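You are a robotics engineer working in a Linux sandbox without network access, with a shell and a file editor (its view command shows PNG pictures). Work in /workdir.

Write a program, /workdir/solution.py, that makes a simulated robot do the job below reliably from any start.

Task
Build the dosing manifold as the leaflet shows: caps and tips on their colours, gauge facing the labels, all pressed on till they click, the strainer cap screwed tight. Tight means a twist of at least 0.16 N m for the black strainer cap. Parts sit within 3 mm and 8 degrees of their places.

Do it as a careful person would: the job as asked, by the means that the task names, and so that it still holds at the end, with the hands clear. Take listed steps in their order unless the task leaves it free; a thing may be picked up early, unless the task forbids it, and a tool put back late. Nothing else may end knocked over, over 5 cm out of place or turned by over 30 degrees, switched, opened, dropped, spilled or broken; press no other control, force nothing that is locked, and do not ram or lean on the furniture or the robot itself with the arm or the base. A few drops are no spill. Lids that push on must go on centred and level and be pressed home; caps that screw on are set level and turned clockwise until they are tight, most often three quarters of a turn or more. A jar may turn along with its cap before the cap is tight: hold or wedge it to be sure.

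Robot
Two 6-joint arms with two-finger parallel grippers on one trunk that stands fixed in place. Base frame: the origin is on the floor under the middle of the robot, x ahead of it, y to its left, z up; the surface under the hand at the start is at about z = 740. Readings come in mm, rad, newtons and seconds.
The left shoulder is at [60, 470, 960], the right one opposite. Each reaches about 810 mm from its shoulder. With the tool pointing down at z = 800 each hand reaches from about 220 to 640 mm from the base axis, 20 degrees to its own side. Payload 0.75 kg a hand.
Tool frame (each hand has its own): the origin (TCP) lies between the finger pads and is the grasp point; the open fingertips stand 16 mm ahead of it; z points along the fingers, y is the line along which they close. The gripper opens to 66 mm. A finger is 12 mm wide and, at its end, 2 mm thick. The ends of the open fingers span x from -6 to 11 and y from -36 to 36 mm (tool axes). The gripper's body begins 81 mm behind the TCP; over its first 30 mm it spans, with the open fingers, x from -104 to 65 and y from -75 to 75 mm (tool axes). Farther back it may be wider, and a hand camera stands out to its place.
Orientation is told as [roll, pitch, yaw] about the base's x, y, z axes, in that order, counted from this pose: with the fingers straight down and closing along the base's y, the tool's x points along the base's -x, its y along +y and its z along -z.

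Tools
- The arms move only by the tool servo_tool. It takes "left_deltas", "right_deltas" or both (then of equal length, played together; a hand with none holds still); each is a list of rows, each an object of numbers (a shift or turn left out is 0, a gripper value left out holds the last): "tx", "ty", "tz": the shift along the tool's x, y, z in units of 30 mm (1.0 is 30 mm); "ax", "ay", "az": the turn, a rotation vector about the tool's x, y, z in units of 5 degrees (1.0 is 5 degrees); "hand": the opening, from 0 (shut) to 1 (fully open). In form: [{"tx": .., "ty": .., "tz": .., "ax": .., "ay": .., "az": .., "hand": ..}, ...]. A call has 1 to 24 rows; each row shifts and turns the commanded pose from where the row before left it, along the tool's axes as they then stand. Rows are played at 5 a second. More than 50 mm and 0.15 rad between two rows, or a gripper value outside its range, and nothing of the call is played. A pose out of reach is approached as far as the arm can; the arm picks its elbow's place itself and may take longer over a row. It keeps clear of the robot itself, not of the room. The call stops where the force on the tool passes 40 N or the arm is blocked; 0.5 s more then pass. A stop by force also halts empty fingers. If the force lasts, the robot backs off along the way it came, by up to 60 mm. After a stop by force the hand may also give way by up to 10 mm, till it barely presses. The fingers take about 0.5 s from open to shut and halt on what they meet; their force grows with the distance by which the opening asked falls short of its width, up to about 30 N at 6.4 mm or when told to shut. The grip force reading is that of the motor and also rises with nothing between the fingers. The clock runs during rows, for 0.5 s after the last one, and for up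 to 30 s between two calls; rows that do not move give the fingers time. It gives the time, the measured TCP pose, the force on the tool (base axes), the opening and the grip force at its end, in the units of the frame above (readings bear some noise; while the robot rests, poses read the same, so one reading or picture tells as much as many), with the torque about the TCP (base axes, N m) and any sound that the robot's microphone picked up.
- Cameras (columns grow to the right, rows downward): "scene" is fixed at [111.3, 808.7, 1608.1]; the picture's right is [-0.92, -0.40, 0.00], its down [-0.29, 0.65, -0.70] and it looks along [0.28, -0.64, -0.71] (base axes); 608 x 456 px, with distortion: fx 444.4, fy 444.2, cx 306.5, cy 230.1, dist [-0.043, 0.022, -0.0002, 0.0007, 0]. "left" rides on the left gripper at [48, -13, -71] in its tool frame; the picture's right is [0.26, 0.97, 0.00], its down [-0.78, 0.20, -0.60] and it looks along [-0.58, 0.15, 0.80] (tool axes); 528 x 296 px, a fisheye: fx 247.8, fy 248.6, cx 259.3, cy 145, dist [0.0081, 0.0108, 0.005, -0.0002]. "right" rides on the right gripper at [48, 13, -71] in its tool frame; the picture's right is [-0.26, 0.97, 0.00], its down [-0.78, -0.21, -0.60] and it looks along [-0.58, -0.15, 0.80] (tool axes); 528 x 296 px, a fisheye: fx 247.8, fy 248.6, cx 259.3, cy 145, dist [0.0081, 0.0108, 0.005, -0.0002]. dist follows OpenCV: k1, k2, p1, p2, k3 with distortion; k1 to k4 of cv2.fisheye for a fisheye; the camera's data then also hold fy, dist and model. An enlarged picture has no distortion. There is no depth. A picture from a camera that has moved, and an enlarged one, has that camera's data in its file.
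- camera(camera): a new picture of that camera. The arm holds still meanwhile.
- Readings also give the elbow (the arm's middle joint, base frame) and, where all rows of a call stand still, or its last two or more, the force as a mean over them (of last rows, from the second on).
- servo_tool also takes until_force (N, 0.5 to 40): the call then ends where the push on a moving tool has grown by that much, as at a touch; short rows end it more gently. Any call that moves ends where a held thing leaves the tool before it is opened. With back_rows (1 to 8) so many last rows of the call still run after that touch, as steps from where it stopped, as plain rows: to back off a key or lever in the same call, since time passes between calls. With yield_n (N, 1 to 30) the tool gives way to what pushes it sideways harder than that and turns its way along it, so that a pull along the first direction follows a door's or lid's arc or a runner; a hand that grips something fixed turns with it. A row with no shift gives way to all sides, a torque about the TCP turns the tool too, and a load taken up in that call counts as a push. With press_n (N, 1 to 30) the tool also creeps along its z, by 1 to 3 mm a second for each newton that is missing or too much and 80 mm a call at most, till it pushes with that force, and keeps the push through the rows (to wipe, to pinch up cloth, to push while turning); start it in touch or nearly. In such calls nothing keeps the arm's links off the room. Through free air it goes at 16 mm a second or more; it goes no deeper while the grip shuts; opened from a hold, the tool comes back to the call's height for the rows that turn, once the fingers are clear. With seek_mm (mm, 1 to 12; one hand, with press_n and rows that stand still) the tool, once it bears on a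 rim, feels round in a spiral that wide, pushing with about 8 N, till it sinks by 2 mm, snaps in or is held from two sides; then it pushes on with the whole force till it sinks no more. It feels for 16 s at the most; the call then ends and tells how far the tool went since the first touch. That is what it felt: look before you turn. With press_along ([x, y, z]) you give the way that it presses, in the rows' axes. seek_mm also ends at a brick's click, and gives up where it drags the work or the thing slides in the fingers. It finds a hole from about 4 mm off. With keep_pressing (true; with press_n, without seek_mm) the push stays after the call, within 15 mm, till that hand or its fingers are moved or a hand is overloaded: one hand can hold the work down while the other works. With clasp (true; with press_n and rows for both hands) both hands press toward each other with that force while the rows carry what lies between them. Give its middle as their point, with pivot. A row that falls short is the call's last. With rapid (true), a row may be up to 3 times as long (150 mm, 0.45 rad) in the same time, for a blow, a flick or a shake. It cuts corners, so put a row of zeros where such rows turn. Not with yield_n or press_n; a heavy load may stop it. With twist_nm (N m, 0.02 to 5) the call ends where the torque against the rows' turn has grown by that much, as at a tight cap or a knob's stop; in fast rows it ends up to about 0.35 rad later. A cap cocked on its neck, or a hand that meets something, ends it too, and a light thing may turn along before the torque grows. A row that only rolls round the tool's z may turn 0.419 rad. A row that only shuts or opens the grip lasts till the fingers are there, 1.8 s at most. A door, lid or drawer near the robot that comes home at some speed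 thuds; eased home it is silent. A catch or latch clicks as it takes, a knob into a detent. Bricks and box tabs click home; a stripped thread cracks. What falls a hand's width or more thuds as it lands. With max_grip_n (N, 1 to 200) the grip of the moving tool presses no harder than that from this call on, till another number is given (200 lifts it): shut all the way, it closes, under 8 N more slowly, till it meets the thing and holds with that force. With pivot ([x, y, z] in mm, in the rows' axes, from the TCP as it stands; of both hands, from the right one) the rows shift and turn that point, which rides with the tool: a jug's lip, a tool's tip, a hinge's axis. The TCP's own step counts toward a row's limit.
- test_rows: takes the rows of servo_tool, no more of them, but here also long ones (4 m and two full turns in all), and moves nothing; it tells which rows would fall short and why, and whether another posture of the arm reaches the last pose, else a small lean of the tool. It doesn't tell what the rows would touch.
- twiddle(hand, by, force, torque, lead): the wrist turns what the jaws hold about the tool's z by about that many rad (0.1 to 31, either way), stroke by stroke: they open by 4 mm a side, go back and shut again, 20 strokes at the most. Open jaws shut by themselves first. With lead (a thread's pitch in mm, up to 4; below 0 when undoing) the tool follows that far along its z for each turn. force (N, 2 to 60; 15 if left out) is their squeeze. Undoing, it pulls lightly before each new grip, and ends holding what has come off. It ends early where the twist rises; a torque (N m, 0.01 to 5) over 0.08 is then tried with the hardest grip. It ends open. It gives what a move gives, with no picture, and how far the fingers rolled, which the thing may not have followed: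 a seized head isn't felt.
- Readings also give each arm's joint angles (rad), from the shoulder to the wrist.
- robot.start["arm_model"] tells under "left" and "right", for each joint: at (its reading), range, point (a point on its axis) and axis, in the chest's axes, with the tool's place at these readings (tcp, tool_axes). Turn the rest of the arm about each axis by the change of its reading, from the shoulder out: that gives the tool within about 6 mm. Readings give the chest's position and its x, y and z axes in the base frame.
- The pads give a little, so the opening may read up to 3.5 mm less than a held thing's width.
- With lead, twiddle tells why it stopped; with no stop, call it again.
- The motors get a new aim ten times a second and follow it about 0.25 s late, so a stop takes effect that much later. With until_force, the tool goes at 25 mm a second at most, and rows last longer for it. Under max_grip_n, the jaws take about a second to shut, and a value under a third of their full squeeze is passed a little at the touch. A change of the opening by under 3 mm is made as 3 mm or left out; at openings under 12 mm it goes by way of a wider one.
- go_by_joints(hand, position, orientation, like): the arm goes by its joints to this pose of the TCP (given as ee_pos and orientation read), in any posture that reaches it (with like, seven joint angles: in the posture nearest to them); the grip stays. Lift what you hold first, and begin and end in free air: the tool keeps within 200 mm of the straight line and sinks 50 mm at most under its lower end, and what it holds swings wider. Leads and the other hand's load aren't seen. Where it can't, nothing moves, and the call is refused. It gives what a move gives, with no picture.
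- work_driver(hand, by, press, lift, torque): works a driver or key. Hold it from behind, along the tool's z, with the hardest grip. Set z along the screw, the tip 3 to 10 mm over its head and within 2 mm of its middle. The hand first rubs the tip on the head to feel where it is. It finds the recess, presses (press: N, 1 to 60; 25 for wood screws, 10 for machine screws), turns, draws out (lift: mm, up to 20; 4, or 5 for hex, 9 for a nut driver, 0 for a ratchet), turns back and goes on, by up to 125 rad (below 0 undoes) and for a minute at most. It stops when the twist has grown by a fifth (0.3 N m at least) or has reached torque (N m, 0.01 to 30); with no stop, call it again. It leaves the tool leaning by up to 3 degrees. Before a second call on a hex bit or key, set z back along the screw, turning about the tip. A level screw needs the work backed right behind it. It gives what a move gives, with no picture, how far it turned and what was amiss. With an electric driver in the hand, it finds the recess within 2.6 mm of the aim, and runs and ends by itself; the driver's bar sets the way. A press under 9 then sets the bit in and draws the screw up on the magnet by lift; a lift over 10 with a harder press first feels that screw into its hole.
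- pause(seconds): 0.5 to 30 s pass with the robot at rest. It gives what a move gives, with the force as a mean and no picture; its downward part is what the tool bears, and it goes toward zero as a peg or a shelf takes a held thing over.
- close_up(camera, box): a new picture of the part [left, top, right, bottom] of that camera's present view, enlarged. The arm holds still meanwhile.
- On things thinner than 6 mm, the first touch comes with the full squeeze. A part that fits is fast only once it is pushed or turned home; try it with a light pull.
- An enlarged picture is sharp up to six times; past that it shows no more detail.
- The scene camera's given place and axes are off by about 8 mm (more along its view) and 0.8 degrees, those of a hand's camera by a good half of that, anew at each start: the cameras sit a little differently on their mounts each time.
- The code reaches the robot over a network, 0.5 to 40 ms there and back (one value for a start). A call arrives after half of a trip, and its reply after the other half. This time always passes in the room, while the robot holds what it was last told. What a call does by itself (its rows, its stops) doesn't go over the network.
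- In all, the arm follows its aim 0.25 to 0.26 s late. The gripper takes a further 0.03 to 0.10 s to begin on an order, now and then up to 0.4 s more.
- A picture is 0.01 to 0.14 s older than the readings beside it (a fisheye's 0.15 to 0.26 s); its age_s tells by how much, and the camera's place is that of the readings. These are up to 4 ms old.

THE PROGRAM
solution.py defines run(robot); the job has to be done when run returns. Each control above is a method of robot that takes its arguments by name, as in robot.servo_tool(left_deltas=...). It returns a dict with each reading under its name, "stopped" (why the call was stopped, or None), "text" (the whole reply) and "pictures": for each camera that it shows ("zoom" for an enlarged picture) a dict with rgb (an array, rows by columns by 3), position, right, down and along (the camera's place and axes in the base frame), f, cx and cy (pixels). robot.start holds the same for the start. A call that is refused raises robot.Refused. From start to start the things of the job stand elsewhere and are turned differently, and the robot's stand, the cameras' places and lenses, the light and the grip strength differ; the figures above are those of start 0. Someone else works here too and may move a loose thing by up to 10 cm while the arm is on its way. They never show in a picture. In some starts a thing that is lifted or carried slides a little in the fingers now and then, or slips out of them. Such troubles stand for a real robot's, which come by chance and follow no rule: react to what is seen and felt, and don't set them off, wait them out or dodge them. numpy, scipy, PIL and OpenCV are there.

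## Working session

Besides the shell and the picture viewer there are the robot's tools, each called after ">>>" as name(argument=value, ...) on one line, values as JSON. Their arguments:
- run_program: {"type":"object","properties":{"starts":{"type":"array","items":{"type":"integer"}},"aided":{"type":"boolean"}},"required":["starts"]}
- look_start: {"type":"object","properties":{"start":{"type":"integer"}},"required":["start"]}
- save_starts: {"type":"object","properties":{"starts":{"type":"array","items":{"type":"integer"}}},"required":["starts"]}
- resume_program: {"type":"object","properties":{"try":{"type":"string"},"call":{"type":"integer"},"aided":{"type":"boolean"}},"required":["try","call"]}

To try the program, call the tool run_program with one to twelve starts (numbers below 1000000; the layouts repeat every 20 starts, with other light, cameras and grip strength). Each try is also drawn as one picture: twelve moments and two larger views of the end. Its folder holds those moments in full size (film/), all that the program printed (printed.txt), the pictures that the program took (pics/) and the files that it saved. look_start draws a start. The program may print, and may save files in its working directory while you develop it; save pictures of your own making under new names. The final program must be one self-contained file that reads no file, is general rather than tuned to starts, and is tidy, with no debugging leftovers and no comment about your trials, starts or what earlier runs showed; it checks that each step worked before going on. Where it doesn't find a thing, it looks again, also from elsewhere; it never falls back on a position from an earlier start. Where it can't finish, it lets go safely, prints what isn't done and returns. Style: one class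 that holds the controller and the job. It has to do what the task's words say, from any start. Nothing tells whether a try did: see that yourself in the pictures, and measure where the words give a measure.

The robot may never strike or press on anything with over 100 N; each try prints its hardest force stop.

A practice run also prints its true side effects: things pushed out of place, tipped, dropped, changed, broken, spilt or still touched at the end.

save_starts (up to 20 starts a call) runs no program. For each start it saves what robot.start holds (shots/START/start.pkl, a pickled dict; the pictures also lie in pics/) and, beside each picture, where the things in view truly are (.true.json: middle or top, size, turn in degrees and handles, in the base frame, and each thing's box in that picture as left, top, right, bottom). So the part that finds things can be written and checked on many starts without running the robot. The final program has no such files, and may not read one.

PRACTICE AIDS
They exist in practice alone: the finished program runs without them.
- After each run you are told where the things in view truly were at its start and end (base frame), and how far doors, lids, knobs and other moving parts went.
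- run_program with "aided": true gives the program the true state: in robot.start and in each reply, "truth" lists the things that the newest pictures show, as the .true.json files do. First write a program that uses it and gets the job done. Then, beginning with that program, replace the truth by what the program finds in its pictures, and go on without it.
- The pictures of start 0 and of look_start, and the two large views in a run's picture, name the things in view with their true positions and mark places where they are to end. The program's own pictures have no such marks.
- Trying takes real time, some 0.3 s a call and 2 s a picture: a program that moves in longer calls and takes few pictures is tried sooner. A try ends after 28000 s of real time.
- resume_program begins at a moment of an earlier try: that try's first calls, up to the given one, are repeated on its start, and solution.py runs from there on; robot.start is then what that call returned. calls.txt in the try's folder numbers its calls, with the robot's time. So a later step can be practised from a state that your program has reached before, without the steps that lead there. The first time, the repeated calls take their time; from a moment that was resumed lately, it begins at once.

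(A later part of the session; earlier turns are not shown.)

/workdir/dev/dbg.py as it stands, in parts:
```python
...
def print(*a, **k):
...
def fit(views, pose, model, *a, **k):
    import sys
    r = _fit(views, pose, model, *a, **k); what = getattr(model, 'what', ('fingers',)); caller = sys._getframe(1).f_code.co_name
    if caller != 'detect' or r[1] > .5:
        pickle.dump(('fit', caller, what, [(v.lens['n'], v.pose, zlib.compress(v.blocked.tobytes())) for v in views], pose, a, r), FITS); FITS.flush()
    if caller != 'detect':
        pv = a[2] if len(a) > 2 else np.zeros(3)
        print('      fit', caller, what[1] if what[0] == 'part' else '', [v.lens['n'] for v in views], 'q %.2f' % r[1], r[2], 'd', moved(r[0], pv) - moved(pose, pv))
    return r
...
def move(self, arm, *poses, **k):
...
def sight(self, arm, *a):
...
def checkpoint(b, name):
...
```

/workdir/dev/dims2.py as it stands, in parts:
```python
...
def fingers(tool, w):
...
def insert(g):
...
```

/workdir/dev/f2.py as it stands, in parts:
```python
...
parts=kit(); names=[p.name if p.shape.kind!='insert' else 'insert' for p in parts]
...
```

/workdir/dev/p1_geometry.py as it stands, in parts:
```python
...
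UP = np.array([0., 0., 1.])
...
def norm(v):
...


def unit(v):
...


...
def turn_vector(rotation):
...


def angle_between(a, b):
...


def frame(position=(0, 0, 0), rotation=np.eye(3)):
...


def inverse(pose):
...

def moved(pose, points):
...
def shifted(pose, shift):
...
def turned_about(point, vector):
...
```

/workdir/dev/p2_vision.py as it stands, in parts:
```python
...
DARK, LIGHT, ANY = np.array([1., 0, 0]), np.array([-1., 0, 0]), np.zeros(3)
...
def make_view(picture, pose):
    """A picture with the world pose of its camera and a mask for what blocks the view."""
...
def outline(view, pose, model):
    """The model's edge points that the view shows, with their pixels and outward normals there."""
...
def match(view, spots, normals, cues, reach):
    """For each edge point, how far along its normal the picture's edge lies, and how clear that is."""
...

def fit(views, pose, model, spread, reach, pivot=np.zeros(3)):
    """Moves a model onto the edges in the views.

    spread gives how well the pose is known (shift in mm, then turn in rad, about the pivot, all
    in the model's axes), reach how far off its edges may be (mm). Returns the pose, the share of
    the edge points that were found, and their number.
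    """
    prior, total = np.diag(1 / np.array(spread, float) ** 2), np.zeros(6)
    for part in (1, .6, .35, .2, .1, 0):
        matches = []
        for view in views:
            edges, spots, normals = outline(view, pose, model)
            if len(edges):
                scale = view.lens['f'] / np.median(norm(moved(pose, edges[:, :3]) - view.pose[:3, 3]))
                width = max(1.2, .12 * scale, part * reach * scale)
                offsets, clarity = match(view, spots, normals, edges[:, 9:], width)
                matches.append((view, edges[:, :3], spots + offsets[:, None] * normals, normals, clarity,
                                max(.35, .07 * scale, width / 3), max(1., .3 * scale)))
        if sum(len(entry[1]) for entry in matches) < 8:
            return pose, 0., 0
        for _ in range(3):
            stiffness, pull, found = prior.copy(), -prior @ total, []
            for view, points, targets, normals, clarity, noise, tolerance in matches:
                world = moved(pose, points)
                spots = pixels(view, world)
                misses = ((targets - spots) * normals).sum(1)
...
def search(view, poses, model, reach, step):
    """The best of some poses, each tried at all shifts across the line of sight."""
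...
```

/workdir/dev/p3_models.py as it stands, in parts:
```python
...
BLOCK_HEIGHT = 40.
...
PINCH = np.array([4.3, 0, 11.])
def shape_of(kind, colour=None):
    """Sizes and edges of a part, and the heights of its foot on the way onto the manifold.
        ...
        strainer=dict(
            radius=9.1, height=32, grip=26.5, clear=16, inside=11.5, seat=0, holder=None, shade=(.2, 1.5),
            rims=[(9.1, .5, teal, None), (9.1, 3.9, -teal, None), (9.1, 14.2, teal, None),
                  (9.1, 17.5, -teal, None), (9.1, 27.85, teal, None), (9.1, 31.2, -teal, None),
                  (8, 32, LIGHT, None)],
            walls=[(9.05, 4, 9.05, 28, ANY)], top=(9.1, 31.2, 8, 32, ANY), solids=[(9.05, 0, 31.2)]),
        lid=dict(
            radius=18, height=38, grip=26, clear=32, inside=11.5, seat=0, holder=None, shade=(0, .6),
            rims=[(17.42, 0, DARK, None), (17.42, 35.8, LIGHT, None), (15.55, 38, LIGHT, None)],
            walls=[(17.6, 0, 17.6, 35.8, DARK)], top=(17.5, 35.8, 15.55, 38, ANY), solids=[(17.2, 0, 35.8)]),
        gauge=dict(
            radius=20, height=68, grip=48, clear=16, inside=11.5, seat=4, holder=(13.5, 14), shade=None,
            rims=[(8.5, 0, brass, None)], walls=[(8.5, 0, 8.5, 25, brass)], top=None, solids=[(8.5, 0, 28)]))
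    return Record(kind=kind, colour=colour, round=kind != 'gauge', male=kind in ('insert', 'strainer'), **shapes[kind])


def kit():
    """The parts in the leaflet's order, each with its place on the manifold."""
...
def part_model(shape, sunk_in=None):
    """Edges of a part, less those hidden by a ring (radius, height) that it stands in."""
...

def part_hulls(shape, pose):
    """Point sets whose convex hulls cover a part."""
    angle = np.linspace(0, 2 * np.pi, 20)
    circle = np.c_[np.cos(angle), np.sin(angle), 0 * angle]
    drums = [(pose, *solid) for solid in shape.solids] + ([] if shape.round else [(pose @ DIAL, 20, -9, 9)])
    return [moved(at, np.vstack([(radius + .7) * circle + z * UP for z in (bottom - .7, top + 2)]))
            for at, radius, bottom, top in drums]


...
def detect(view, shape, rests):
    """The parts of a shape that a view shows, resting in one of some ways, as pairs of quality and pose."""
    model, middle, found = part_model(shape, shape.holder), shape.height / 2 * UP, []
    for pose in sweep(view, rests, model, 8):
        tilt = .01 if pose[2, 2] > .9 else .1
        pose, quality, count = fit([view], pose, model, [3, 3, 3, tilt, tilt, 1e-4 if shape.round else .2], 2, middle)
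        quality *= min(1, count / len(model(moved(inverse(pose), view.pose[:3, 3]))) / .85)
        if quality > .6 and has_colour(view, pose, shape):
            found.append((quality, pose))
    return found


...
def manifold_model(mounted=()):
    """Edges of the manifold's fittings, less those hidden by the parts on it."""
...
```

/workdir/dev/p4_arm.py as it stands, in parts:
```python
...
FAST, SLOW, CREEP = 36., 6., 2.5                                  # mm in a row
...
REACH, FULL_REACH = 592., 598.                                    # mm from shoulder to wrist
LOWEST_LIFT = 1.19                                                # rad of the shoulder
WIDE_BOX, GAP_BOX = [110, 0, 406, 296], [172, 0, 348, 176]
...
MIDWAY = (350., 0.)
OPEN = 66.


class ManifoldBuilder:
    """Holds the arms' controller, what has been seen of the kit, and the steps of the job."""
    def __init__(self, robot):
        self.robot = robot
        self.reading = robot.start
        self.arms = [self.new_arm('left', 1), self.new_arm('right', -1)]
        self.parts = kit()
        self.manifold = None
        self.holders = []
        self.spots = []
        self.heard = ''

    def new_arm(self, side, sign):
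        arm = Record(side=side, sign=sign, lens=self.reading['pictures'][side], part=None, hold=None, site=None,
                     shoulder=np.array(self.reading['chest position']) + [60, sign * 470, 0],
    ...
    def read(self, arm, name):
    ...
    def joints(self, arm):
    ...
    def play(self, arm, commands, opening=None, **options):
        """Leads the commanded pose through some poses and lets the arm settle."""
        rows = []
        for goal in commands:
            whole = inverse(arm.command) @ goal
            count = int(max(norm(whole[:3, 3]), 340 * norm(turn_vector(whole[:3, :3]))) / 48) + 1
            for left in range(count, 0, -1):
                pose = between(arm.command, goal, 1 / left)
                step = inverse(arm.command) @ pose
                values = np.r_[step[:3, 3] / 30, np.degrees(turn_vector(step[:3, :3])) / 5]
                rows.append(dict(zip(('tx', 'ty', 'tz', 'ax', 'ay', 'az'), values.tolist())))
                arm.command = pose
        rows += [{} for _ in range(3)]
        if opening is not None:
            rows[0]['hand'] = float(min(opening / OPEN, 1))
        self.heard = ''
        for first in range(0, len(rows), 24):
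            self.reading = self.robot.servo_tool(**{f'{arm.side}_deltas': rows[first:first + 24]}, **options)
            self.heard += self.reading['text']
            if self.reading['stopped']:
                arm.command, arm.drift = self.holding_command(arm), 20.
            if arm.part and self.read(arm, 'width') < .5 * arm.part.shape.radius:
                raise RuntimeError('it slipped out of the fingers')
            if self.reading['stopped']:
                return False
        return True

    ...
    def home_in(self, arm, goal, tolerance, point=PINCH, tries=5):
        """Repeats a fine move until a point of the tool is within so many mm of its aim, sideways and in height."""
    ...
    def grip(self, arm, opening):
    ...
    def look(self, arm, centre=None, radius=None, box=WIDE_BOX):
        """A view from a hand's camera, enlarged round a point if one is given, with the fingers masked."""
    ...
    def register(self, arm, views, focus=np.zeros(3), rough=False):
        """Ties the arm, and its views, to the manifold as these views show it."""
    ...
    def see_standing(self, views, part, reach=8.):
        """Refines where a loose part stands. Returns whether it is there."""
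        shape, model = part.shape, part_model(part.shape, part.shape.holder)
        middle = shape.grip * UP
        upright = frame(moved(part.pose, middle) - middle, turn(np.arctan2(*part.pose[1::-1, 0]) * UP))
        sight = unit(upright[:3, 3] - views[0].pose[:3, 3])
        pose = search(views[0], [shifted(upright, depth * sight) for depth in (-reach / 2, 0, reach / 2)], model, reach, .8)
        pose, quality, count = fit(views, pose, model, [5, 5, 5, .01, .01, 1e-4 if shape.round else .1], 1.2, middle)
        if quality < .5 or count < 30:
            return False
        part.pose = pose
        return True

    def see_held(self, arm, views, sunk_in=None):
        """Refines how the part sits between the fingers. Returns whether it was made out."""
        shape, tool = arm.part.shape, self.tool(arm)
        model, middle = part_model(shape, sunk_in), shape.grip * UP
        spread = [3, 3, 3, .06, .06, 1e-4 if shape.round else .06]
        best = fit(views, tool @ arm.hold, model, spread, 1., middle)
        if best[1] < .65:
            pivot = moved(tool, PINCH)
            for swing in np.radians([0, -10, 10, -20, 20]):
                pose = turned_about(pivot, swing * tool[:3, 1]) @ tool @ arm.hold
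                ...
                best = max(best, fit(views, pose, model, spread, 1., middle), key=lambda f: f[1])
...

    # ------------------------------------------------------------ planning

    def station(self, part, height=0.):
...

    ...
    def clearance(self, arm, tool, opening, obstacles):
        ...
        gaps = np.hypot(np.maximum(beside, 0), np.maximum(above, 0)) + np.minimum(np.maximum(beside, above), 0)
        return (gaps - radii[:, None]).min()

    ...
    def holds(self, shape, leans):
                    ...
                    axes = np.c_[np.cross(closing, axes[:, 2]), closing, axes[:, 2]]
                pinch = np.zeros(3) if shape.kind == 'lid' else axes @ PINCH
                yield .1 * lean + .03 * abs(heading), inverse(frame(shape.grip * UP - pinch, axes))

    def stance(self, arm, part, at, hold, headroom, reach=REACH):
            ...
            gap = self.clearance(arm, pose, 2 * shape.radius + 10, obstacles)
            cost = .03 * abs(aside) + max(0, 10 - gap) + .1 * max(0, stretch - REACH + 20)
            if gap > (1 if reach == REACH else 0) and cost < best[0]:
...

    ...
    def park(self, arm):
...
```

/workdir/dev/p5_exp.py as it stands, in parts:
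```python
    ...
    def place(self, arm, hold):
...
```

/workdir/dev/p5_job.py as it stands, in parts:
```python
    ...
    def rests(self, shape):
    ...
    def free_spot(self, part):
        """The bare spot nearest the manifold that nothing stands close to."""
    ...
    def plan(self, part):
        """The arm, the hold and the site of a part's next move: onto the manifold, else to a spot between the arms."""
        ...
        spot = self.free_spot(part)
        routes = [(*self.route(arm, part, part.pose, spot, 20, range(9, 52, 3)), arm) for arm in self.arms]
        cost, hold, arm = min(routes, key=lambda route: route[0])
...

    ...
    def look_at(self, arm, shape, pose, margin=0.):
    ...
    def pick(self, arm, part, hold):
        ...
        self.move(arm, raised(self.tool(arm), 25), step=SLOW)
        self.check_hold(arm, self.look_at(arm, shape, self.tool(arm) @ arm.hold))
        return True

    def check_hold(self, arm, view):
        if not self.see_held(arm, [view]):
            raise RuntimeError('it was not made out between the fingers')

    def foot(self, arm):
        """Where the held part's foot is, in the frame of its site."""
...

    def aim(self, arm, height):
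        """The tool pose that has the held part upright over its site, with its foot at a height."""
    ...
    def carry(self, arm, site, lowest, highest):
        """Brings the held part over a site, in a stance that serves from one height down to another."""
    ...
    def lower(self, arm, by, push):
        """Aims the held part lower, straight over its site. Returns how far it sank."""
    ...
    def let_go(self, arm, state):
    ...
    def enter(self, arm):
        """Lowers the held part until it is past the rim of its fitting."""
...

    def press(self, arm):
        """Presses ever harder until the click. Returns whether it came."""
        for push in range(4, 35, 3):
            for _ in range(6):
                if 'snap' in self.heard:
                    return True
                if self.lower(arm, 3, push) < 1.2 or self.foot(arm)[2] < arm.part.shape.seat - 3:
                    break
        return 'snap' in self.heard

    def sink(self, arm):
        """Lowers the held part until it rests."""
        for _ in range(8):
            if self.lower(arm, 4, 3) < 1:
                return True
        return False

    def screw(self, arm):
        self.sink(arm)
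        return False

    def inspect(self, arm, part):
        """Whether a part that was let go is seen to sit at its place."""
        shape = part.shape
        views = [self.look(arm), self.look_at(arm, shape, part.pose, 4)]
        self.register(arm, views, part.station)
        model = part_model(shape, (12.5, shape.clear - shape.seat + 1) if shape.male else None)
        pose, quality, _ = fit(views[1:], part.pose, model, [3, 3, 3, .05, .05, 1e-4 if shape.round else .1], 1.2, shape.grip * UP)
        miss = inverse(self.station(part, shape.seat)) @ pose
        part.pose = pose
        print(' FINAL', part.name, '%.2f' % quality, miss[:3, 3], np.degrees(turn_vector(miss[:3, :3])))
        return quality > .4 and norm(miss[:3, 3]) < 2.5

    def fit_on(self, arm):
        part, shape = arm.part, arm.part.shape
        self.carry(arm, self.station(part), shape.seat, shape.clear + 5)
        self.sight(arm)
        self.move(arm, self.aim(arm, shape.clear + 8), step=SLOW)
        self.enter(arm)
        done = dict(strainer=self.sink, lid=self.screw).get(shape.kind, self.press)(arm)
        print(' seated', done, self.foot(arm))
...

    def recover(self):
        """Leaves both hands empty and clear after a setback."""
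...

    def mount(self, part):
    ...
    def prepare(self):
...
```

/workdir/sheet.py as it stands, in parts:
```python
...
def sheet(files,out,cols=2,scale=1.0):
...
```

```bash
cd /workdir; grep -v "move" runs/024_start1/log.txt | tail -8 | cut -c1-150; cat > dev/off.py <<'E'
import pickle, glob, sys, time, zlib
for f in ('p1_geometry.py','p2_vision.py','p3_models.py'): exec(open('/workdir/dev/'+f).read())
np.set_printoptions(linewidth=200,suppress=True,precision=2)
def load(run):
    pics,fits={},[]
    with open('/workdir/runs/%s/fits.pkl'%run,'rb') as f:
        while True:
            try: r=pickle.load(f)
            except Exception: break
            if r[0]=='pic': pics[r[1]]=r
            else: fits.append(Record(caller=r[1],what=r[2],views=r[3],start=r[4],args=r[5],pose=r[6][0],q=r[6][1],n=r[6][2],pics=pics,run=run))
    return pics,fits
def picview(p,pose=None):
    lens=dict(p[2],rgb=cv2.imdecode(np.frombuffer(p[3],np.uint8),1)[...,::-1].copy())
    return make_view(lens,p[4] if pose is None else pose)
def views_of(f):
    out=[]
    for n,pose,mask in f.views:
        v=picview(f.pics[n],pose); v.blocked=np.frombuffer(zlib.decompress(mask),np.uint8).reshape(v.blocked.shape).copy(); out.append(v)
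    return out
def model_of(f):
    if f.what[0]=='part': return part_model(shape_of(f.what[1],f.what[2]),*f.what[3])
    if f.what[0]=='manifold': return manifold_model([p for p in kit() if p.name in f.what[1]])
def draw(view,pose,model,im=None,k=1):
    im=cv2.resize(view.lens['rgb'],None,fx=k,fy=k,interpolation=cv2.INTER_CUBIC) if im is None else im
    edges,spots,normals=outline(view,pose,model)
    if not len(edges): return im
    scale=view.lens['f']/np.median(norm(moved(pose,edges[:,:3])-view.pose[:3,3]))
    off,cl=match(view,spots,normals,edges[:,9:],max(1.2,.12*scale)); ok=cl*(abs(off)<max(1.,.3*scale))
    for a,o in zip(spots,ok): cv2.circle(im,tuple(np.rint(((a+.5)*k-.5)*16).astype(int)),24,(255,0,255) if o<.5 else (0,255,0),-1,cv2.LINE_AA,4)
    return im
def best_per_picture(fits):
    d={}
    for f in fits:
        key=(f.run,f.caller,f.views[0][0],f.what[:3] if f.what[0]=='part' else f.what[0])
        if key not in d or f.q>d[key].q: d[key]=f
    return list(d.values())
sys.path.insert(0,'/workdir'); from sheet import sheet
E
cat > dev/g1.py <<'E'
exec(open('/workdir/dev/off.py').read())
ims=[]
for run in ('024_start2','024_start4','024_start6'):
    fs=[f for f in best_per_picture(load(run)[1]) if f.what[:2]==('part','lid')]
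    print(run,[(f.caller[4:8],f.views[0][0],round(f.q,2)) for f in fs])
    for f in [fs[1],fs[5],fs[-3],fs[-1]]: ims.append(draw(views_of(f)[0],f.pose,model_of(f)))
sheet(ims,'/tmp/a.png',4,.75)
E
cd dev; python g1.py
```

```text
   SIGHT foot [ 0.6 -0.1 17.6] tilt [0.2 0.1] grip at [-0.2 -0.0 26.4] lean 39.3 stretch 466
 seated True [ 0.9 -0.9 -0.1]
      fit fit_manifold  [14, 15] q 0.91 961 d [ 0.0 -0.2 -0.1]
      fit inspect strainer [15] q 0.90 104 d [-0.0  0.1 -0.3]
 FINAL strainer 0.90 [ 0.5 -1.2 -0.2] [ -0.2   0.1 -22.9]
== strainer cap right lean 30 [626.6 -67.4 748.9] [350.0   0.0 750.0] t 71
      fit see_standing lid [17] q 0.12 96 d [0.0 0.1 0.1]
      fit fit_manifold  [18, 19] q 0.87 994 d [1.2 0.4 0.1]
024_start2 [('ct', 5, np.float64(0.96)), ('ct', 20, np.float64(0.77)), ('stan', 21, np.float64(0.72)), ('stan', 22, np.float64(0.8)), ('stan', 23, np.float64(0.8)), ('held', 24, np.float64(0.83)), ('held', 25, np.float64(0.79)), ('stan', 26, np.float64(0.74)), ('ct', 27, np.float64(0.7)), ('stan', 28, np.float64(0.63)), ('stan', 29, np.float64(0.51)), ('stan', 30, np.float64(0.56)), ('held', 31, np.float64(0.56)), ('held', 32, np.float64(0.62)), ('held', 34, np.float64(0.57)), ('held', 36, np.float64(0.55)), ('held', 38, np.float64(0.53)), ('ect', 41, np.float64(0.47))]
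024_start4 [('ct', 5, np.float64(0.84)), ('ct', 18, np.float64(0.89)), ('stan', 19, np.float64(0.77)), ('stan', 20, np.float64(0.79)), ('stan', 21, np.float64(0.85)), ('held', 22, np.float64(0.84)), ('held', 23, np.float64(0.83)), ('stan', 24, np.float64(0.78)), ('ct', 25, np.float64(0.75)), ('stan', 26, np.float64(0.58)), ('stan', 27, np.float64(0.56)), ('stan', 28, np.float64(0.61)), ('held', 29, np.float64(0.66)), ('held', 30, np.float64(0.59)), ('held', 32, np.float64(0.66)), ('held', 34, np.float64(0.62)), ('held', 36, np.float64(0.56)), ('ect', 39, np.float64(0.65))]
024_start6 [('ct', 5, np.float64(0.95)), ('ct', 20, np.float64(0.85)), ('stan', 21, np.float64(0.72)), ('stan', 22, np.float64(0.75)), ('stan', 23, np.float64(0.8)), ('held', 24, np.float64(0.82)), ('held', 25, np.float64(0.81)), ('stan', 26, np.float64(0.76)), ('ct', 27, np.float64(0.66)), ('stan', 28, np.float64(0.48)), ('ct', 30, np.float64(0.77)), ('ct', 31, np.float64(1.0)), ('stan', 32, np.float64(0.53)), ('stan', 33, np.float64(0.55)), ('stan', 34, np.float64(0.58)), ('held', 35, np.float64(0.58)), ('held', 36, np.float64(0.61)), ('held', 38, np.float64(0.55))]
```

View /tmp/a.png

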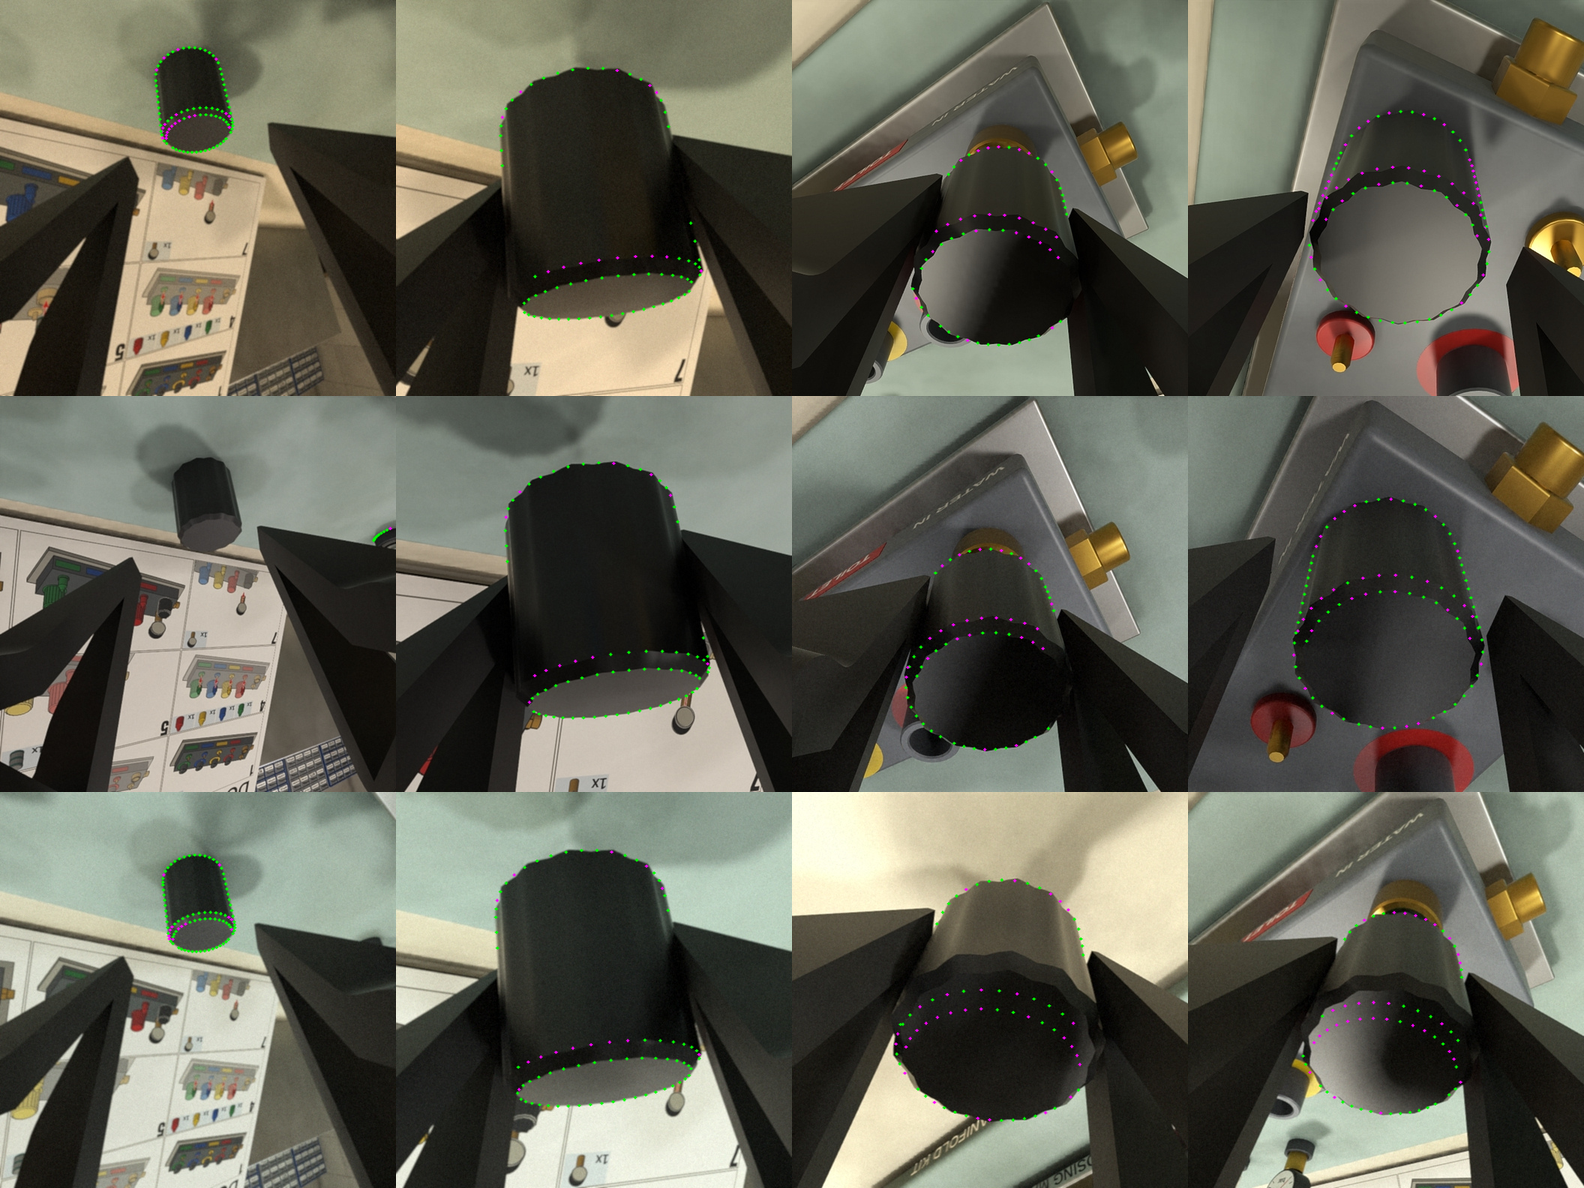

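```bash
cd /workdir/dev; python - <<'E'
s=open('p2_vision.py').read()
s=s.replace("def fit(views, pose, model, spread, reach, pivot=np.zeros(3)):","def fit(views, pose, model, spread, reach, pivot=np.zeros(3), grain=.3):")
s=s.replace('''    in the model's axes), reach how far off its edges may be (mm). Returns the pose, the share of
    the edge points that were found, and their number.''','''    in the model's axes), reach how far off its edges may be, grain how true to shape they are (mm).
    Returns the pose, the share of the edge points that were found, and their number.''')
s=s.replace("width = max(1.2, .12 * scale, part * reach * scale)","width = max(1.2, .4 * grain * scale, part * reach * scale)")
s=s.replace("max(.35, .07 * scale, width / 3), max(1., .3 * scale)))","max(.35, grain * scale / 4, width / 3), max(1., grain * scale)))")
open('p2_vision.py','w').write(s)
s=open('p3_models.py').read()
s=s.replace("rims=[(17.42, 0, DARK, None), (17.42, 35.8, LIGHT, None), (15.55, 38, LIGHT, None)],","rims=[(17.42, 0, DARK, None), (17.42, 35.8, ANY, None), (15.55, 38, ANY, None)],")
s=s.replace("    return Record(kind=kind, colour=colour, round=kind != 'gauge', male=kind in ('insert', 'strainer'), **shapes[kind])",
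"""    return Record(kind=kind, colour=colour, round=kind != 'gauge', male=kind in ('insert', 'strainer'),
                  grain=.7 if kind == 'lid' else .3, **shapes[kind])""")
s=s.replace('''def part_hulls(shape, pose):''','''def fit_part(views, pose, shape, sunk_in, shift, tilt, reach=1.2):
    """Fits a part whose place and tilt are known within so many mm and rad."""
    spread = [shift] * 3 + [tilt, tilt, 1e-4 if shape.round else .12]
    return fit(views, pose, part_model(shape, sunk_in), spread, reach, shape.grip * UP, shape.grain)


def part_hulls(shape, pose):''')
s=s.replace('''    model, middle, found = part_model(shape, shape.holder), shape.height / 2 * UP, []''','''    model, found = part_model(shape, shape.holder), []''')
s=s.replace('''        tilt = .01 if pose[2, 2] > .9 else .1
        pose, quality, count = fit([view], pose, model, [3, 3, 3, tilt, tilt, 1e-4 if shape.round else .2], 2, middle)
''','''        pose, quality, count = fit_part([view], pose, shape, shape.holder, 3, .01 if pose[2, 2] > .9 else .1, 2)
''')
open('p3_models.py','w').write(s)
s=open('p4_arm.py').read()
s=s.replace("fit(views, pose, model, [5, 5, 5, .01, .01, 1e-4 if shape.round else .1], 1.2, middle)","fit_part(views, pose, shape, shape.holder, 5, .01)")
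a=s.index("    def see_held"); b=s.index("    # ------------------------------------------------------------ planning")
s=s[:a]+'''    def see_held(self, arm, view):
        """Refines how the part sits between the fingers."""
        shape, tool = arm.part.shape, self.tool(arm)
        best = fit_part([view], tool @ arm.hold, shape, None, 3, .06, 1)
        for swing in np.radians([0, -10, 10, -20, 20] if best[1] < .65 else []):
            pose = turned_about(moved(tool, PINCH), swing * tool[:3, 1]) @ tool @ arm.hold
            pose = search(view, [shifted(pose, depth * view.pose[:3, 2]) for depth in (-4, 0, 4)], part_model(shape), 8, .8)
            best = max(best, fit_part([view], pose, shape, None, 3, .06, 1), key=lambda found: found[1])
        if best[1] < .4:
            raise RuntimeError('it was not made out between the fingers')
        arm.hold = inverse(tool) @ best[0]

'''+s[b:]
s=s.replace("pinch = np.zeros(3) if shape.kind == 'lid' else axes @ PINCH","pinch = np.zeros(3) if shape.kind == 'lid' and lean < 10 else axes @ PINCH")
s=s.replace("LOWEST_LIFT = 1.19 ","LOWEST_LIFT = 1.215")
s=s.replace('''        return (gaps - radii[:, None]).min()''','''        return min((gaps - radii[:, None]).min(), (local[:, 2] + BLOCK_HEIGHT - radii)[radii > 0].min())''')
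s=s.replace("+ .1 * max(0, stretch - REACH + 20)","+ .1 * max(0, stretch - REACH + 20, 400 * (joints[1] - LOWEST_LIFT) + 20)")
s=s.replace("        self.heard = ''\n\n    def new_arm","        self.heard = ''\n        self.clicked = False\n\n    def new_arm")
s=s.replace("            self.heard += self.reading['text']\n","            self.heard += self.reading['text']\n            self.clicked |= 'heard: snap' in self.reading['text']\n")
open('p4_arm.py','w').write(s)
s=open('p5_job.py').read()
a=s.index("    def check_hold"); b=s.index("    def foot(")
s=s[:a]+s[b:]
s=s.replace("self.check_hold(","self.see_held(")
s=s.replace("range(9, 52, 3)","range(12, 64, 3)")
a=s.index("    def press("); b=s.index("    def recover(")
s=s[:a]+'''    def press(self, arm):
        """Presses the held part ever harder until it clicks or, an insert, meets the bottom. Returns whether it did."""
        shape = arm.part.shape
        for push in range(4, 37, 4):
            for _ in range(6):
                if self.clicked:
                    return True
                sank = self.lower(arm, 3, push)
                if sank < 1.2:
                    break
            if shape.kind == 'insert' and push >= 20 and sank < .4 and self.foot(arm)[2] < shape.seat + 1.5:
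                return True
        return self.clicked

    def sink(self, arm):
        """Lowers the held part until it rests. Returns whether it does."""
        return any(self.lower(arm, 4, 3) < 1 for _ in range(8))

    def twist(self, arm):
        """The torque against a clockwise turn of the hand, as a mean while it stands still."""
        self.reading = self.robot.pause(seconds=.5)
        return -self.read(arm, 'ft_torque') @ self.tool(arm)[:3, 2]

    def roll(self, arm, degrees, height, push=None):
        """Turns the hand clockwise round the upright through its site."""
        self.move(arm, turned_about(arm.site[:3, 3], -np.radians(degrees) * UP) @ self.aim(arm, height), step=45, push=push)

    def screw(self, arm):
        """Turns the held cap, stroke by stroke, until it is tight. Returns whether it is."""
        self.sink(arm)
        height, twist, strained = self.foot(arm)[2], 0., 0
        for _ in range(150):
            if self.joints(arm)[5] > STROKE / 2:
                self.roll(arm, 0, self.foot(arm)[2], 0)
                self.grip(arm, 2 * arm.part.shape.radius + 10)
                self.roll(arm, -np.degrees(STROKE), max(height, 0))
                self.home_in(arm, self.aim(arm, max(height, 0)), (.7, 1), np.zeros(3), 3)
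                self.grip(arm, 0)
            before = self.joints(arm)[5]
            self.roll(arm, 5 if twist > .14 else 12 if height < 1.5 else 40, self.foot(arm)[2] - 2, 4)
            height -= THREAD_LEAD * (self.joints(arm)[5] - before) / (2 * np.pi)
            twist = self.twist(arm)
            strained = strained + 1 if twist > FIRM_TWIST - .07 else 0
            print('  TW %.2f %.3f' % (height, twist))
            if twist > FIRM_TWIST or strained > 5:
                return True
        return False

    def inspect(self, arm, part):
        """Whether a part that was let go is seen to sit at its place."""
        shape = part.shape
        views = [self.look(arm), self.look_at(arm, shape, part.pose, 4)]
        self.register(arm, views, part.station)
        pose, quality, _ = fit_part(views[1:], part.pose, shape, (12.5, shape.clear - shape.seat + 1) if shape.male else None, 3, .05)
        miss = inverse(self.station(part, shape.seat)) @ pose
        part.pose = pose
        print(' FINAL', part.name, '%.2f' % quality, miss[:3, 3], np.degrees(turn_vector(miss[:3, :3])))
        return quality > .4 and norm(miss[:3, 3]) < 2.5

    def fit_on(self, arm):
        part, shape = arm.part, arm.part.shape
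        self.carry(arm, self.station(part), shape.seat, shape.clear + 5)
        self.sight(arm)
        self.move(arm, self.aim(arm, shape.clear + 8), step=SLOW)
        self.clicked = False
        self.enter(arm)
        done = dict(strainer=self.sink, lid=self.screw).get(shape.kind, self.press)(arm)
        print(' seated', done, self.foot(arm))
        self.let_go(arm, 'set')
        if not (self.inspect(arm, part) and done):
            print('NOT HOME', part.name, done)
        part.state = 'home'

'''+s[b:]
open('p5_job.py','w').write(s)
s=open('p4_arm.py').read()
s=s.replace("OPEN = 66.\n","OPEN = 66.\nTHREAD_LEAD, STROKE, FIRM_TWIST = 2., 2.6, .3                     # mm in a turn, rad, N m\n")
open('p4_arm.py','w').write(s)
s=open('dbg.py').read()
s=s.replace("caller = sys._getframe(1).f_code.co_name","caller = sys._getframe(1).f_code.co_name; caller = sys._getframe(2).f_code.co_name if caller == 'fit_part' else caller")
open('dbg.py','w').write(s)
E
cat > g1.py <<'E'
exec(open('/workdir/dev/off.py').read())
ims=[]; shape=shape_of('lid')
for run in ('024_start2','024_start4','024_start6'):
    fs=[f for f in best_per_picture(load(run)[1]) if f.what[:2]==('part','lid') and f.caller!='detect']
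    out=[]
    for f in fs:
        v=views_of(f); pose=search(v[0],[shifted(f.start,d*v[0].pose[:3,2]) for d in (-4,0,4)],part_model(shape),8,.8)
        f.pose2,q,n=fit_part(v,pose,shape,None,5,.01 if 'stand' in f.caller else .06); out.append('%.2f>%.2f(%.1f)'%(f.q,q,norm((f.pose2-f.pose)[:3,3])))
    print(run,*out)
    for f in [fs[7],fs[8],fs[-3],fs[-1]]: ims.append(draw(views_of(f)[0],f.pose2,model_of(f)))
sheet(ims,'/tmp/a.png',4,.6)
E
python g1.py
```

```text
024_start2 0.72>0.93(0.1) 0.80>1.00(0.0) 0.80>0.97(0.1) 0.83>0.99(0.1) 0.79>0.99(0.1) 0.74>0.98(0.2) 0.63>0.97(0.1) 0.51>0.96(0.4) 0.56>0.97(0.3) 0.56>0.97(0.1) 0.62>0.97(0.1) 0.57>0.93(0.1) 0.55>0.98(0.4) 0.53>0.95(0.1) 0.47>0.99(0.5)
024_start4 0.77>0.96(0.3) 0.79>0.96(0.2) 0.85>0.96(0.1) 0.84>0.99(0.1) 0.83>1.00(0.0) 0.78>0.98(0.1) 0.58>0.95(0.2) 0.56>0.96(0.2) 0.61>0.96(0.3) 0.66>0.98(0.3) 0.59>0.99(0.2) 0.66>0.98(0.1) 0.62>0.97(0.2) 0.56>0.96(1.3) 0.65>0.92(0.2)
024_start6 0.72>0.94(0.3) 0.75>0.98(0.2) 0.80>0.96(0.1) 0.82>0.98(0.1) 0.81>1.00(0.1) 0.76>0.97(0.1) 0.48>0.97(0.3) 0.53>0.98(0.3) 0.55>0.97(0.1) 0.58>0.95(0.6) 0.58>0.89(0.0) 0.61>0.78(0.2) 0.55>0.63(5.7)
```

View /tmp/a.png

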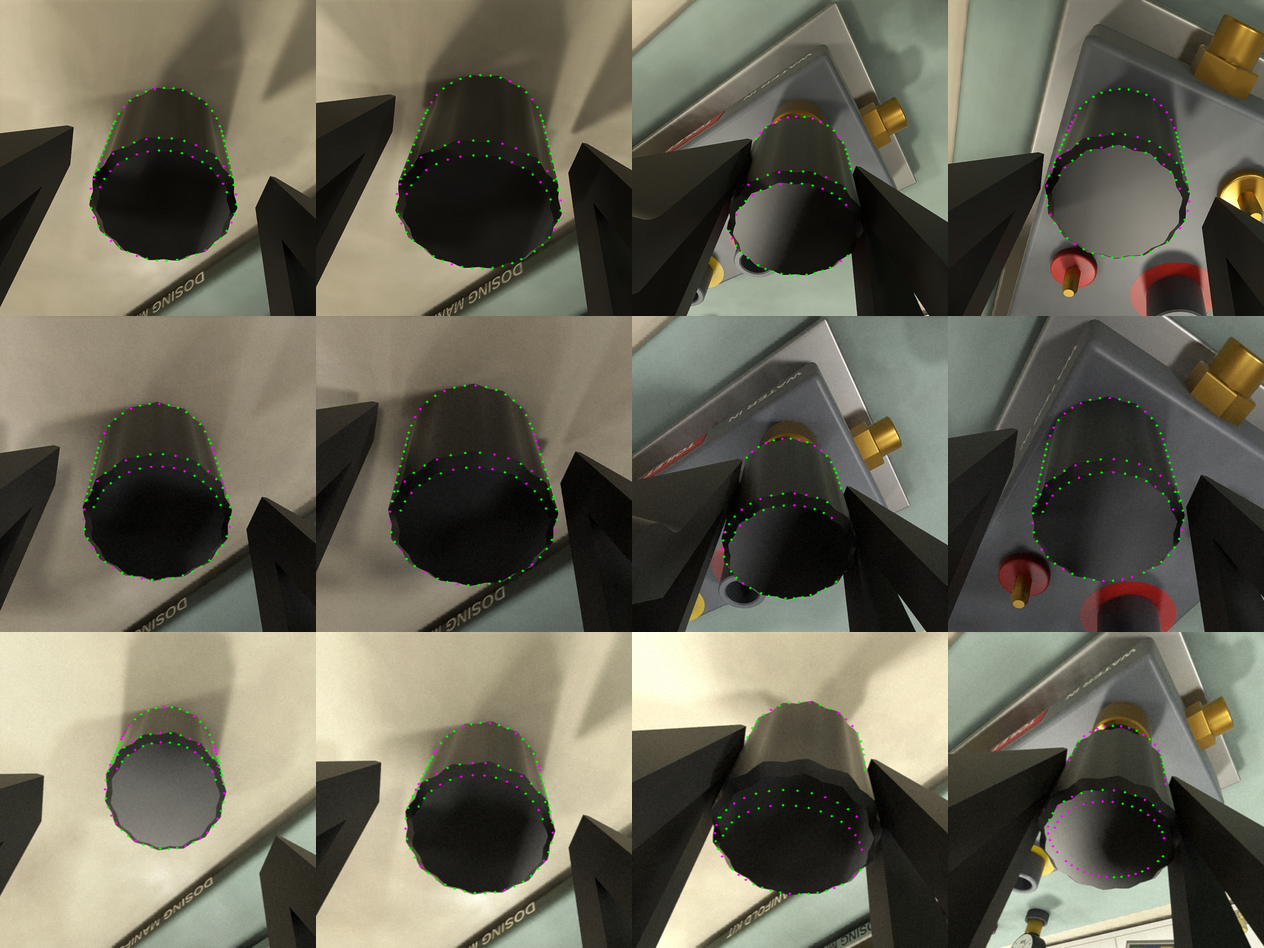

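```bash
cd /workdir/dev; cat > g2.py <<'E'
exec(open('/workdir/dev/off.py').read())
ims=[]; shape=shape_of('lid'); model=part_model(shape)
fs=[f for f in load('024_start6')[1] if f.what[:2]==('part','lid') and f.caller!='detect']
for n in (34,35,36,38):
    f=[f for f in fs if f.views[0][0]==n][0]; v=views_of(f)[0]; res=[]
    side=unit(np.cross(v.pose[:3,2],UP)); c=moved(f.start,[0,0,20])
    for sw in range(-20,21,5):
      for d in (-12,-8,-4,0,4,8):
        pose=search(v,[shifted(turned_about(c,np.radians(sw)*side)@f.start,d*v.pose[:3,2])],model,10,.8)
        p,q,k=fit([v],pose,model,[3,3,3,.06,.06,1e-4],1,26*UP,.5); res.append((q,p,k))
    res.sort(key=lambda r:-r[0]); print(n,[(round(float(q),2),k,moved(p,[0,0,26])-moved(f.start,[0,0,26]),np.degrees(p[:2,2])) for q,p,k in res[:2]])
    ims.append(draw(v,res[0][1],model,k=1))
sheet(ims,'/tmp/a.png',4,.7)
E
python g2.py; grep -v "^      fit" ../runs/024_start6/log.txt | tail -42 | cut -c1-140 | head -34
```

```text
34 [(0.91, 90, array([-0.38,  0.04,  0.23]), array([ 0.8 , -0.21])), (0.9, 90, array([-0.4 ,  0.03,  0.07]), array([ 0.22, -0.15]))]
35 [(0.96, 59, array([-0.32,  0.17,  0.61]), array([ 0.39, -0.48])), (0.96, 59, array([-0.24,  0.1 ,  0.32]), array([ 0.45, -0.55]))]
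36 [(0.92, 57, array([-3.98,  3.13,  1.93]), array([-7.53,  7.32])), (0.92, 57, array([-3.9 ,  3.02,  1.73]), array([-7.47,  7.27]))]
38 [(0.83, 57, array([-3.14,  3.16,  1.47]), array([-6.37,  6.93])), (0.83, 57, array([-3.14,  3.15,  1.47]), array([-6.37,  6.94]))]
    move 128 r d 70  err [-1.0  0.1  1.3] F [0.8 0.8 4.3] w 33.5  [-9.0 -5.4 28.4]
    move 130 r d 26  err [-0.6  1.2 -0.3] F [-4.4 -7.9  5.2] w 33.5  [-0.7  1.2  3.7]
    move 131 r d 4 push 0.5 err [0.3 1.0 0.1] F [-1.3 -2.1  3.8] w 33.5  [ 0.4  0.9 -0.2]
    move 133 r d 4 push 0.5 err [-0.0  0.7  0.1] F [-2.0 -4.1  5.3] w 33.5  [ 0.0  0.6 -4.1]
    move 134 r d 4 push 0.5 err [-0.0  0.8  0.5] F [-2.7 -4.0  4.2] w 33.5  [-0.0  0.7 -7.6]
    move 136 r d 4 push 0.5 err [0.3 0.9 2.6] F [-3.4 -6.1  6.2] w 33.5  [ 0.4  0.8 -9.0]
    move 137 r d 4 push 0.5 err [0.6 2.7 3.8] F [-3.7 -5.2  8.3] w 33.5  [ 0.7  2.9 -9.2]
    move 138 r d 0 push 0 err [ 1.1 -0.7  0.4] F [ 1.1  1.5 -3.6] w 33.5  
    move 142 r d 12  err [-0.0 -0.7 -0.7] F [ 4.8 10.6 -8.7] w 45.4  
cost0 2.3924748038819756
== strainer cap left lean 0 [351.8   1.7 740.9] [467.0  47.0 790.0] t 142
    move 148 r d 350  err [-1.2  1.0  0.8] F [ 7.5  6.6 -0.9] w 45.4  
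    move 151 l d 317  err [ 0.4  0.9 -0.4] F [-11.1  18.6  -1.2] w 50.4  
    move 154 l d 40  err [0.1 0.1 0.2] F [ 1.0 -1.5  4.7] w 50.4  
    move 155 l d 1  err [ 0.8 -1.7  2.1] F [ 11.6 -19.8  -4.4] w 50.4  
    move 160 l d 181  err [ 0.2  1.1 -0.9] F [ 1.1  0.0 -6.0] w 65.9  
cost0 2.405574721111771
== strainer cap left lean 0 [351.9  -2.5 740.7] [467.0  47.0 790.0] t 160
    move 164 l d 147  err [-1.9 -2.0 -1.2] F [-10.9  16.8   0.5] w 50.0  
    move 166 l d 40  err [-0.6  0.3  0.2] F [-1.5  1.1  3.7] w 50.0  
    move 169 l d 44  err [ 0.0 -0.7  1.3] F [-7.0 12.2  3.5] w 50.0  
    move 171 l d 19  err [-0.3  0.6 -1.3] F [-2.5  4.2  3.6] w 50.0  
    move 173 l d 1  err [ 2.2 -1.6  1.7] F [  9.5 -15.9  -6.9] w 50.0  
    move 174 l d 3  err [ 0.8 -0.6  0.5] F [ 3.1 -7.1  1.7] w 50.0  
    move 175 l d 1  err [-0.7  0.3 -1.0] F [-10.0  16.8   1.9] w 50.0  
    move 176 l d 1  err [-0.4  0.6 -0.9] F [-9.1 14.5  2.0] w 50.0  
    move 181 l d 25  err [-1.0  0.1 -1.6] F [ 0.7 -1.4 -8.4] w 33.5  
    move 185 l d 149  err [-0.8  0.3 -2.1] F [-1.8  2.2  2.5] w 33.5  [-3.1  2.6 55.9]
    move 186 l d 1  err [ 1.6 -1.2  0.4] F [-11.6  11.7  -0.2] w 33.5  [-0.7  0.9 57.1]
   SIGHT foot [-1.4  0.9 57.8] tilt [-1.1 -0.0] grip at [-3.4  5.9 14.9] lean 9.6 stretch 556
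    move 188 l d 18  err [ 0.4 -1.0  1.1] F [-15.1  14.7  -0.5] w 33.5  [ 0.5 -1.0 41.1]
    move 190 l d 6  err [0.1 0.2 1.5] F [0.8 0.3 4.2] w 33.5  [ 0.1  0.2 36.5]
   SIGHT foot [-0.5  0.4 36.3] tilt [-0.5 -0.8] grip at [-3.2  5.6 15.1] lean 10.0 stretch 557
    move 193 l d 23 push 0.5 err [-1.4  0.7 -0.8] F [-3.4  3.3  3.4] w 33.5  [-1.4  0.9 12.6]
```

View /tmp/a.png

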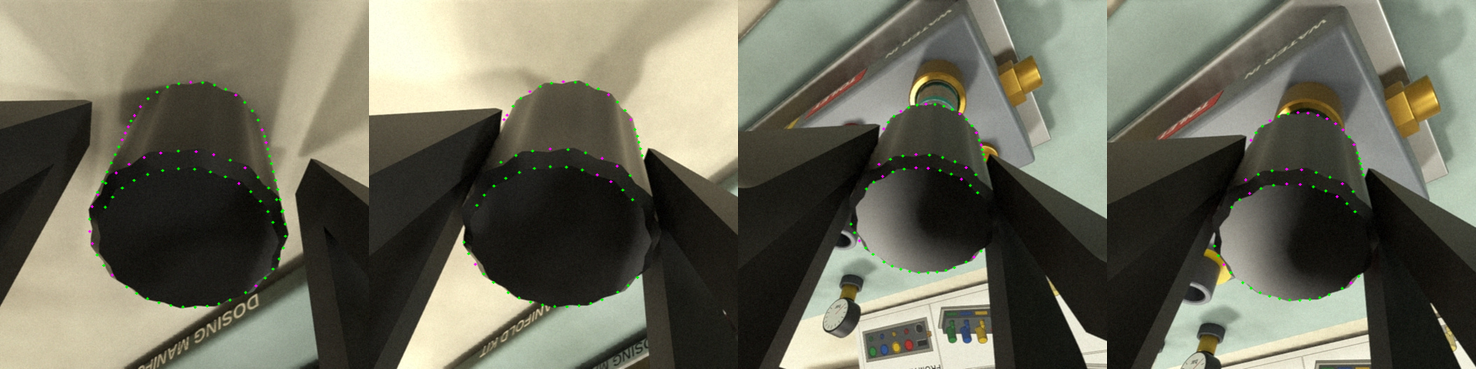

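```bash
cd /workdir/dev; python - <<'E'
s=open('p3_models.py').read()
s=s.replace("grain=.7 if kind","grain=.5 if kind")
open('p3_models.py','w').write(s)
s=open('p4_arm.py').read()
a=s.index("        best = fit_part([view], tool @ arm.hold"); b=s.index("    # ------------------------------------------------------------ planning")
s=s[:a]+'''        best, quality, _ = fit_part([view], tool @ arm.hold, shape, None, 3, .06, 1)
        needed = quality + .1
        for swing in np.radians([0, -10, 10, -20, 20] if quality < .8 else []):
            pose = turned_about(moved(tool, PINCH), swing * tool[:3, 1]) @ tool @ arm.hold
            pose = search(view, [shifted(pose, depth * view.pose[:3, 2]) for depth in (-4, 0, 4)], part_model(shape), 8, .8)
            pose, share, _ = fit_part([view], pose, shape, None, 3, .06, 1)
            if share > needed:
                best, quality, needed = pose, share, share
        if quality < .4:
            raise RuntimeError('it was not made out between the fingers')
        arm.hold = inverse(tool) @ best

'''+s[b:]
open('p4_arm.py','w').write(s)
E
cat > x6.py <<'E'
def run(robot):
    b = ManifoldBuilder(robot); b.prepare()
    N = frame([490, -65, 790]) @ inverse(b.manifold)
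    print(' found', [(p.name[:9], None if p.pose is None else np.rint(moved(N, p.pose[:3, 3])).astype(int).tolist(), round(float(p.quality), 2)) for p in b.parts], len(b.spots), b.free_spot(b.parts[0])[:3, 3])
    for part in b.parts:
        checkpoint(b, part.name)
        try: b.mount(part)
        except LookupError as e: print(part.name, e)
        if part.state != 'home': print('NOT DONE', part.name)
    for arm in b.arms: b.park(arm)
E
./mk.sh p1_geometry.py p2_vision.py p3_models.py p4_arm.py p5_job.py dbg.py x6.py; cat > pl.py <<'E'
import os; os.chdir('/tmp'); exec(open('/workdir/solution.py').read())
st=pickle.load(open('/workdir/shots/0/start.pkl','rb'))
b=ManifoldBuilder(Record(start=st,Refused=Exception))
spots = [(615, 205), (615, 140), (615, -270), (615, -335), (450, -275), (450, 145), (450, -350), (450, 220), (525, 220), (525, -350), (525, 150), (525, -280), (625, 60), (625, -65), (625, -185)]
b.manifold = frame([490, -65, 790]); b.spots = [frame([350, 0, 750])]
for part, xy in zip(b.parts, spots): part.pose = frame([*xy, 750]); part.quality = .7
def show(part):
    t=time.time()
    try: arm,hold,site=b.plan(part)
    except LookupError as e: print(part.name,part.pose[:3,3],e); return None
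    print(part.name,part.pose[:3,3],arm.side,'%.0f'%angle_between(hold[:3,2],-UP),site[:3,3],'%.1fs'%(time.time()-t)); return site
for part in b.parts:
    if part.shape.kind=='lid':
        for xy in [(640,5),(650,-10),(612,24),(660,-65),(680,-65),(580,-65),(640,20)]: part.pose=frame([*xy,750]); show(part)
        part.pose=frame([625,-65,750])
    site=show(part)
    if site[2,3]<780: part.pose=frame([350,0,740]); site=show(part)
    part.state='home'; part.pose=b.station(part,part.shape.seat)
E
python pl.py
```

```text
insert for the red socket [615.0 205.0 750.0] left 27 [513.0  -9.0 790.0] 0.1s
insert for the yellow socket [615.0 140.0 750.0] left 39 [513.0 -65.0 790.0] 0.2s
insert for the blue socket [ 615.0 -270.0  750.0] right 15 [ 513.0 -121.0  790.0] 0.0s
insert for the green socket [ 615.0 -335.0  750.0] right 15 [ 513.0 -177.0  790.0] 0.0s
red cap [ 450.0 -275.0  750.0] right 24 [513.0  -9.0 790.0] 0.1s
yellow cap [450.0 145.0 750.0] left 12 [350.0   0.0 750.0] 0.3s
yellow cap [350.0   0.0 740.0] right 15 [513.0 -65.0 790.0] 0.1s
blue cap [ 450.0 -350.0  750.0] right 15 [ 513.0 -121.0  790.0] 0.0s
green cap [450.0 220.0 750.0] left 12 [350.0   0.0 750.0] 0.3s
green cap [350.0   0.0 740.0] right 15 [ 513.0 -177.0  790.0] 0.0s
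red tip [525.0 220.0 750.0] left 18 [467.0  -9.0 790.0] 0.2s
yellow tip [ 525.0 -350.0  750.0] right 15 [467.0 -65.0 790.0] 0.1s
blue tip [525.0 150.0 750.0] left 39 [ 467.0 -121.0  790.0] 0.1s
green tip [ 525.0 -280.0  750.0] right 15 [ 467.0 -177.0  790.0] 0.1s
strainer [625.0  60.0 750.0] left 36 [467.0  47.0 790.0] 0.2s
strainer cap [640.0   5.0 750.0] left 54 [350.0   0.0 750.0] 0.3s
strainer cap [650.0 -10.0 750.0] right 54 [350.0   0.0 750.0] 0.3s
strainer cap [612.0  24.0 750.0] left 36 [350.0   0.0 750.0] 0.4s
strainer cap [660.0 -65.0 750.0] right 42 [350.0   0.0 750.0] 0.3s
strainer cap [680.0 -65.0 750.0] right 54 [350.0   0.0 750.0] 0.3s
strainer cap [580.0 -65.0 750.0] no hand can get at it
strainer cap [640.0  20.0 750.0] left 51 [350.0   0.0 750.0] 0.3s
strainer cap [625.0 -65.0 750.0] right 33 [350.0   0.0 750.0] 0.4s
strainer cap [350.0   0.0 740.0] left 6 [467.0  47.0 790.0] 0.1s
gauge [ 625.0 -185.0  750.0] right 33 [513.0  47.0 790.0] 0.2s
```

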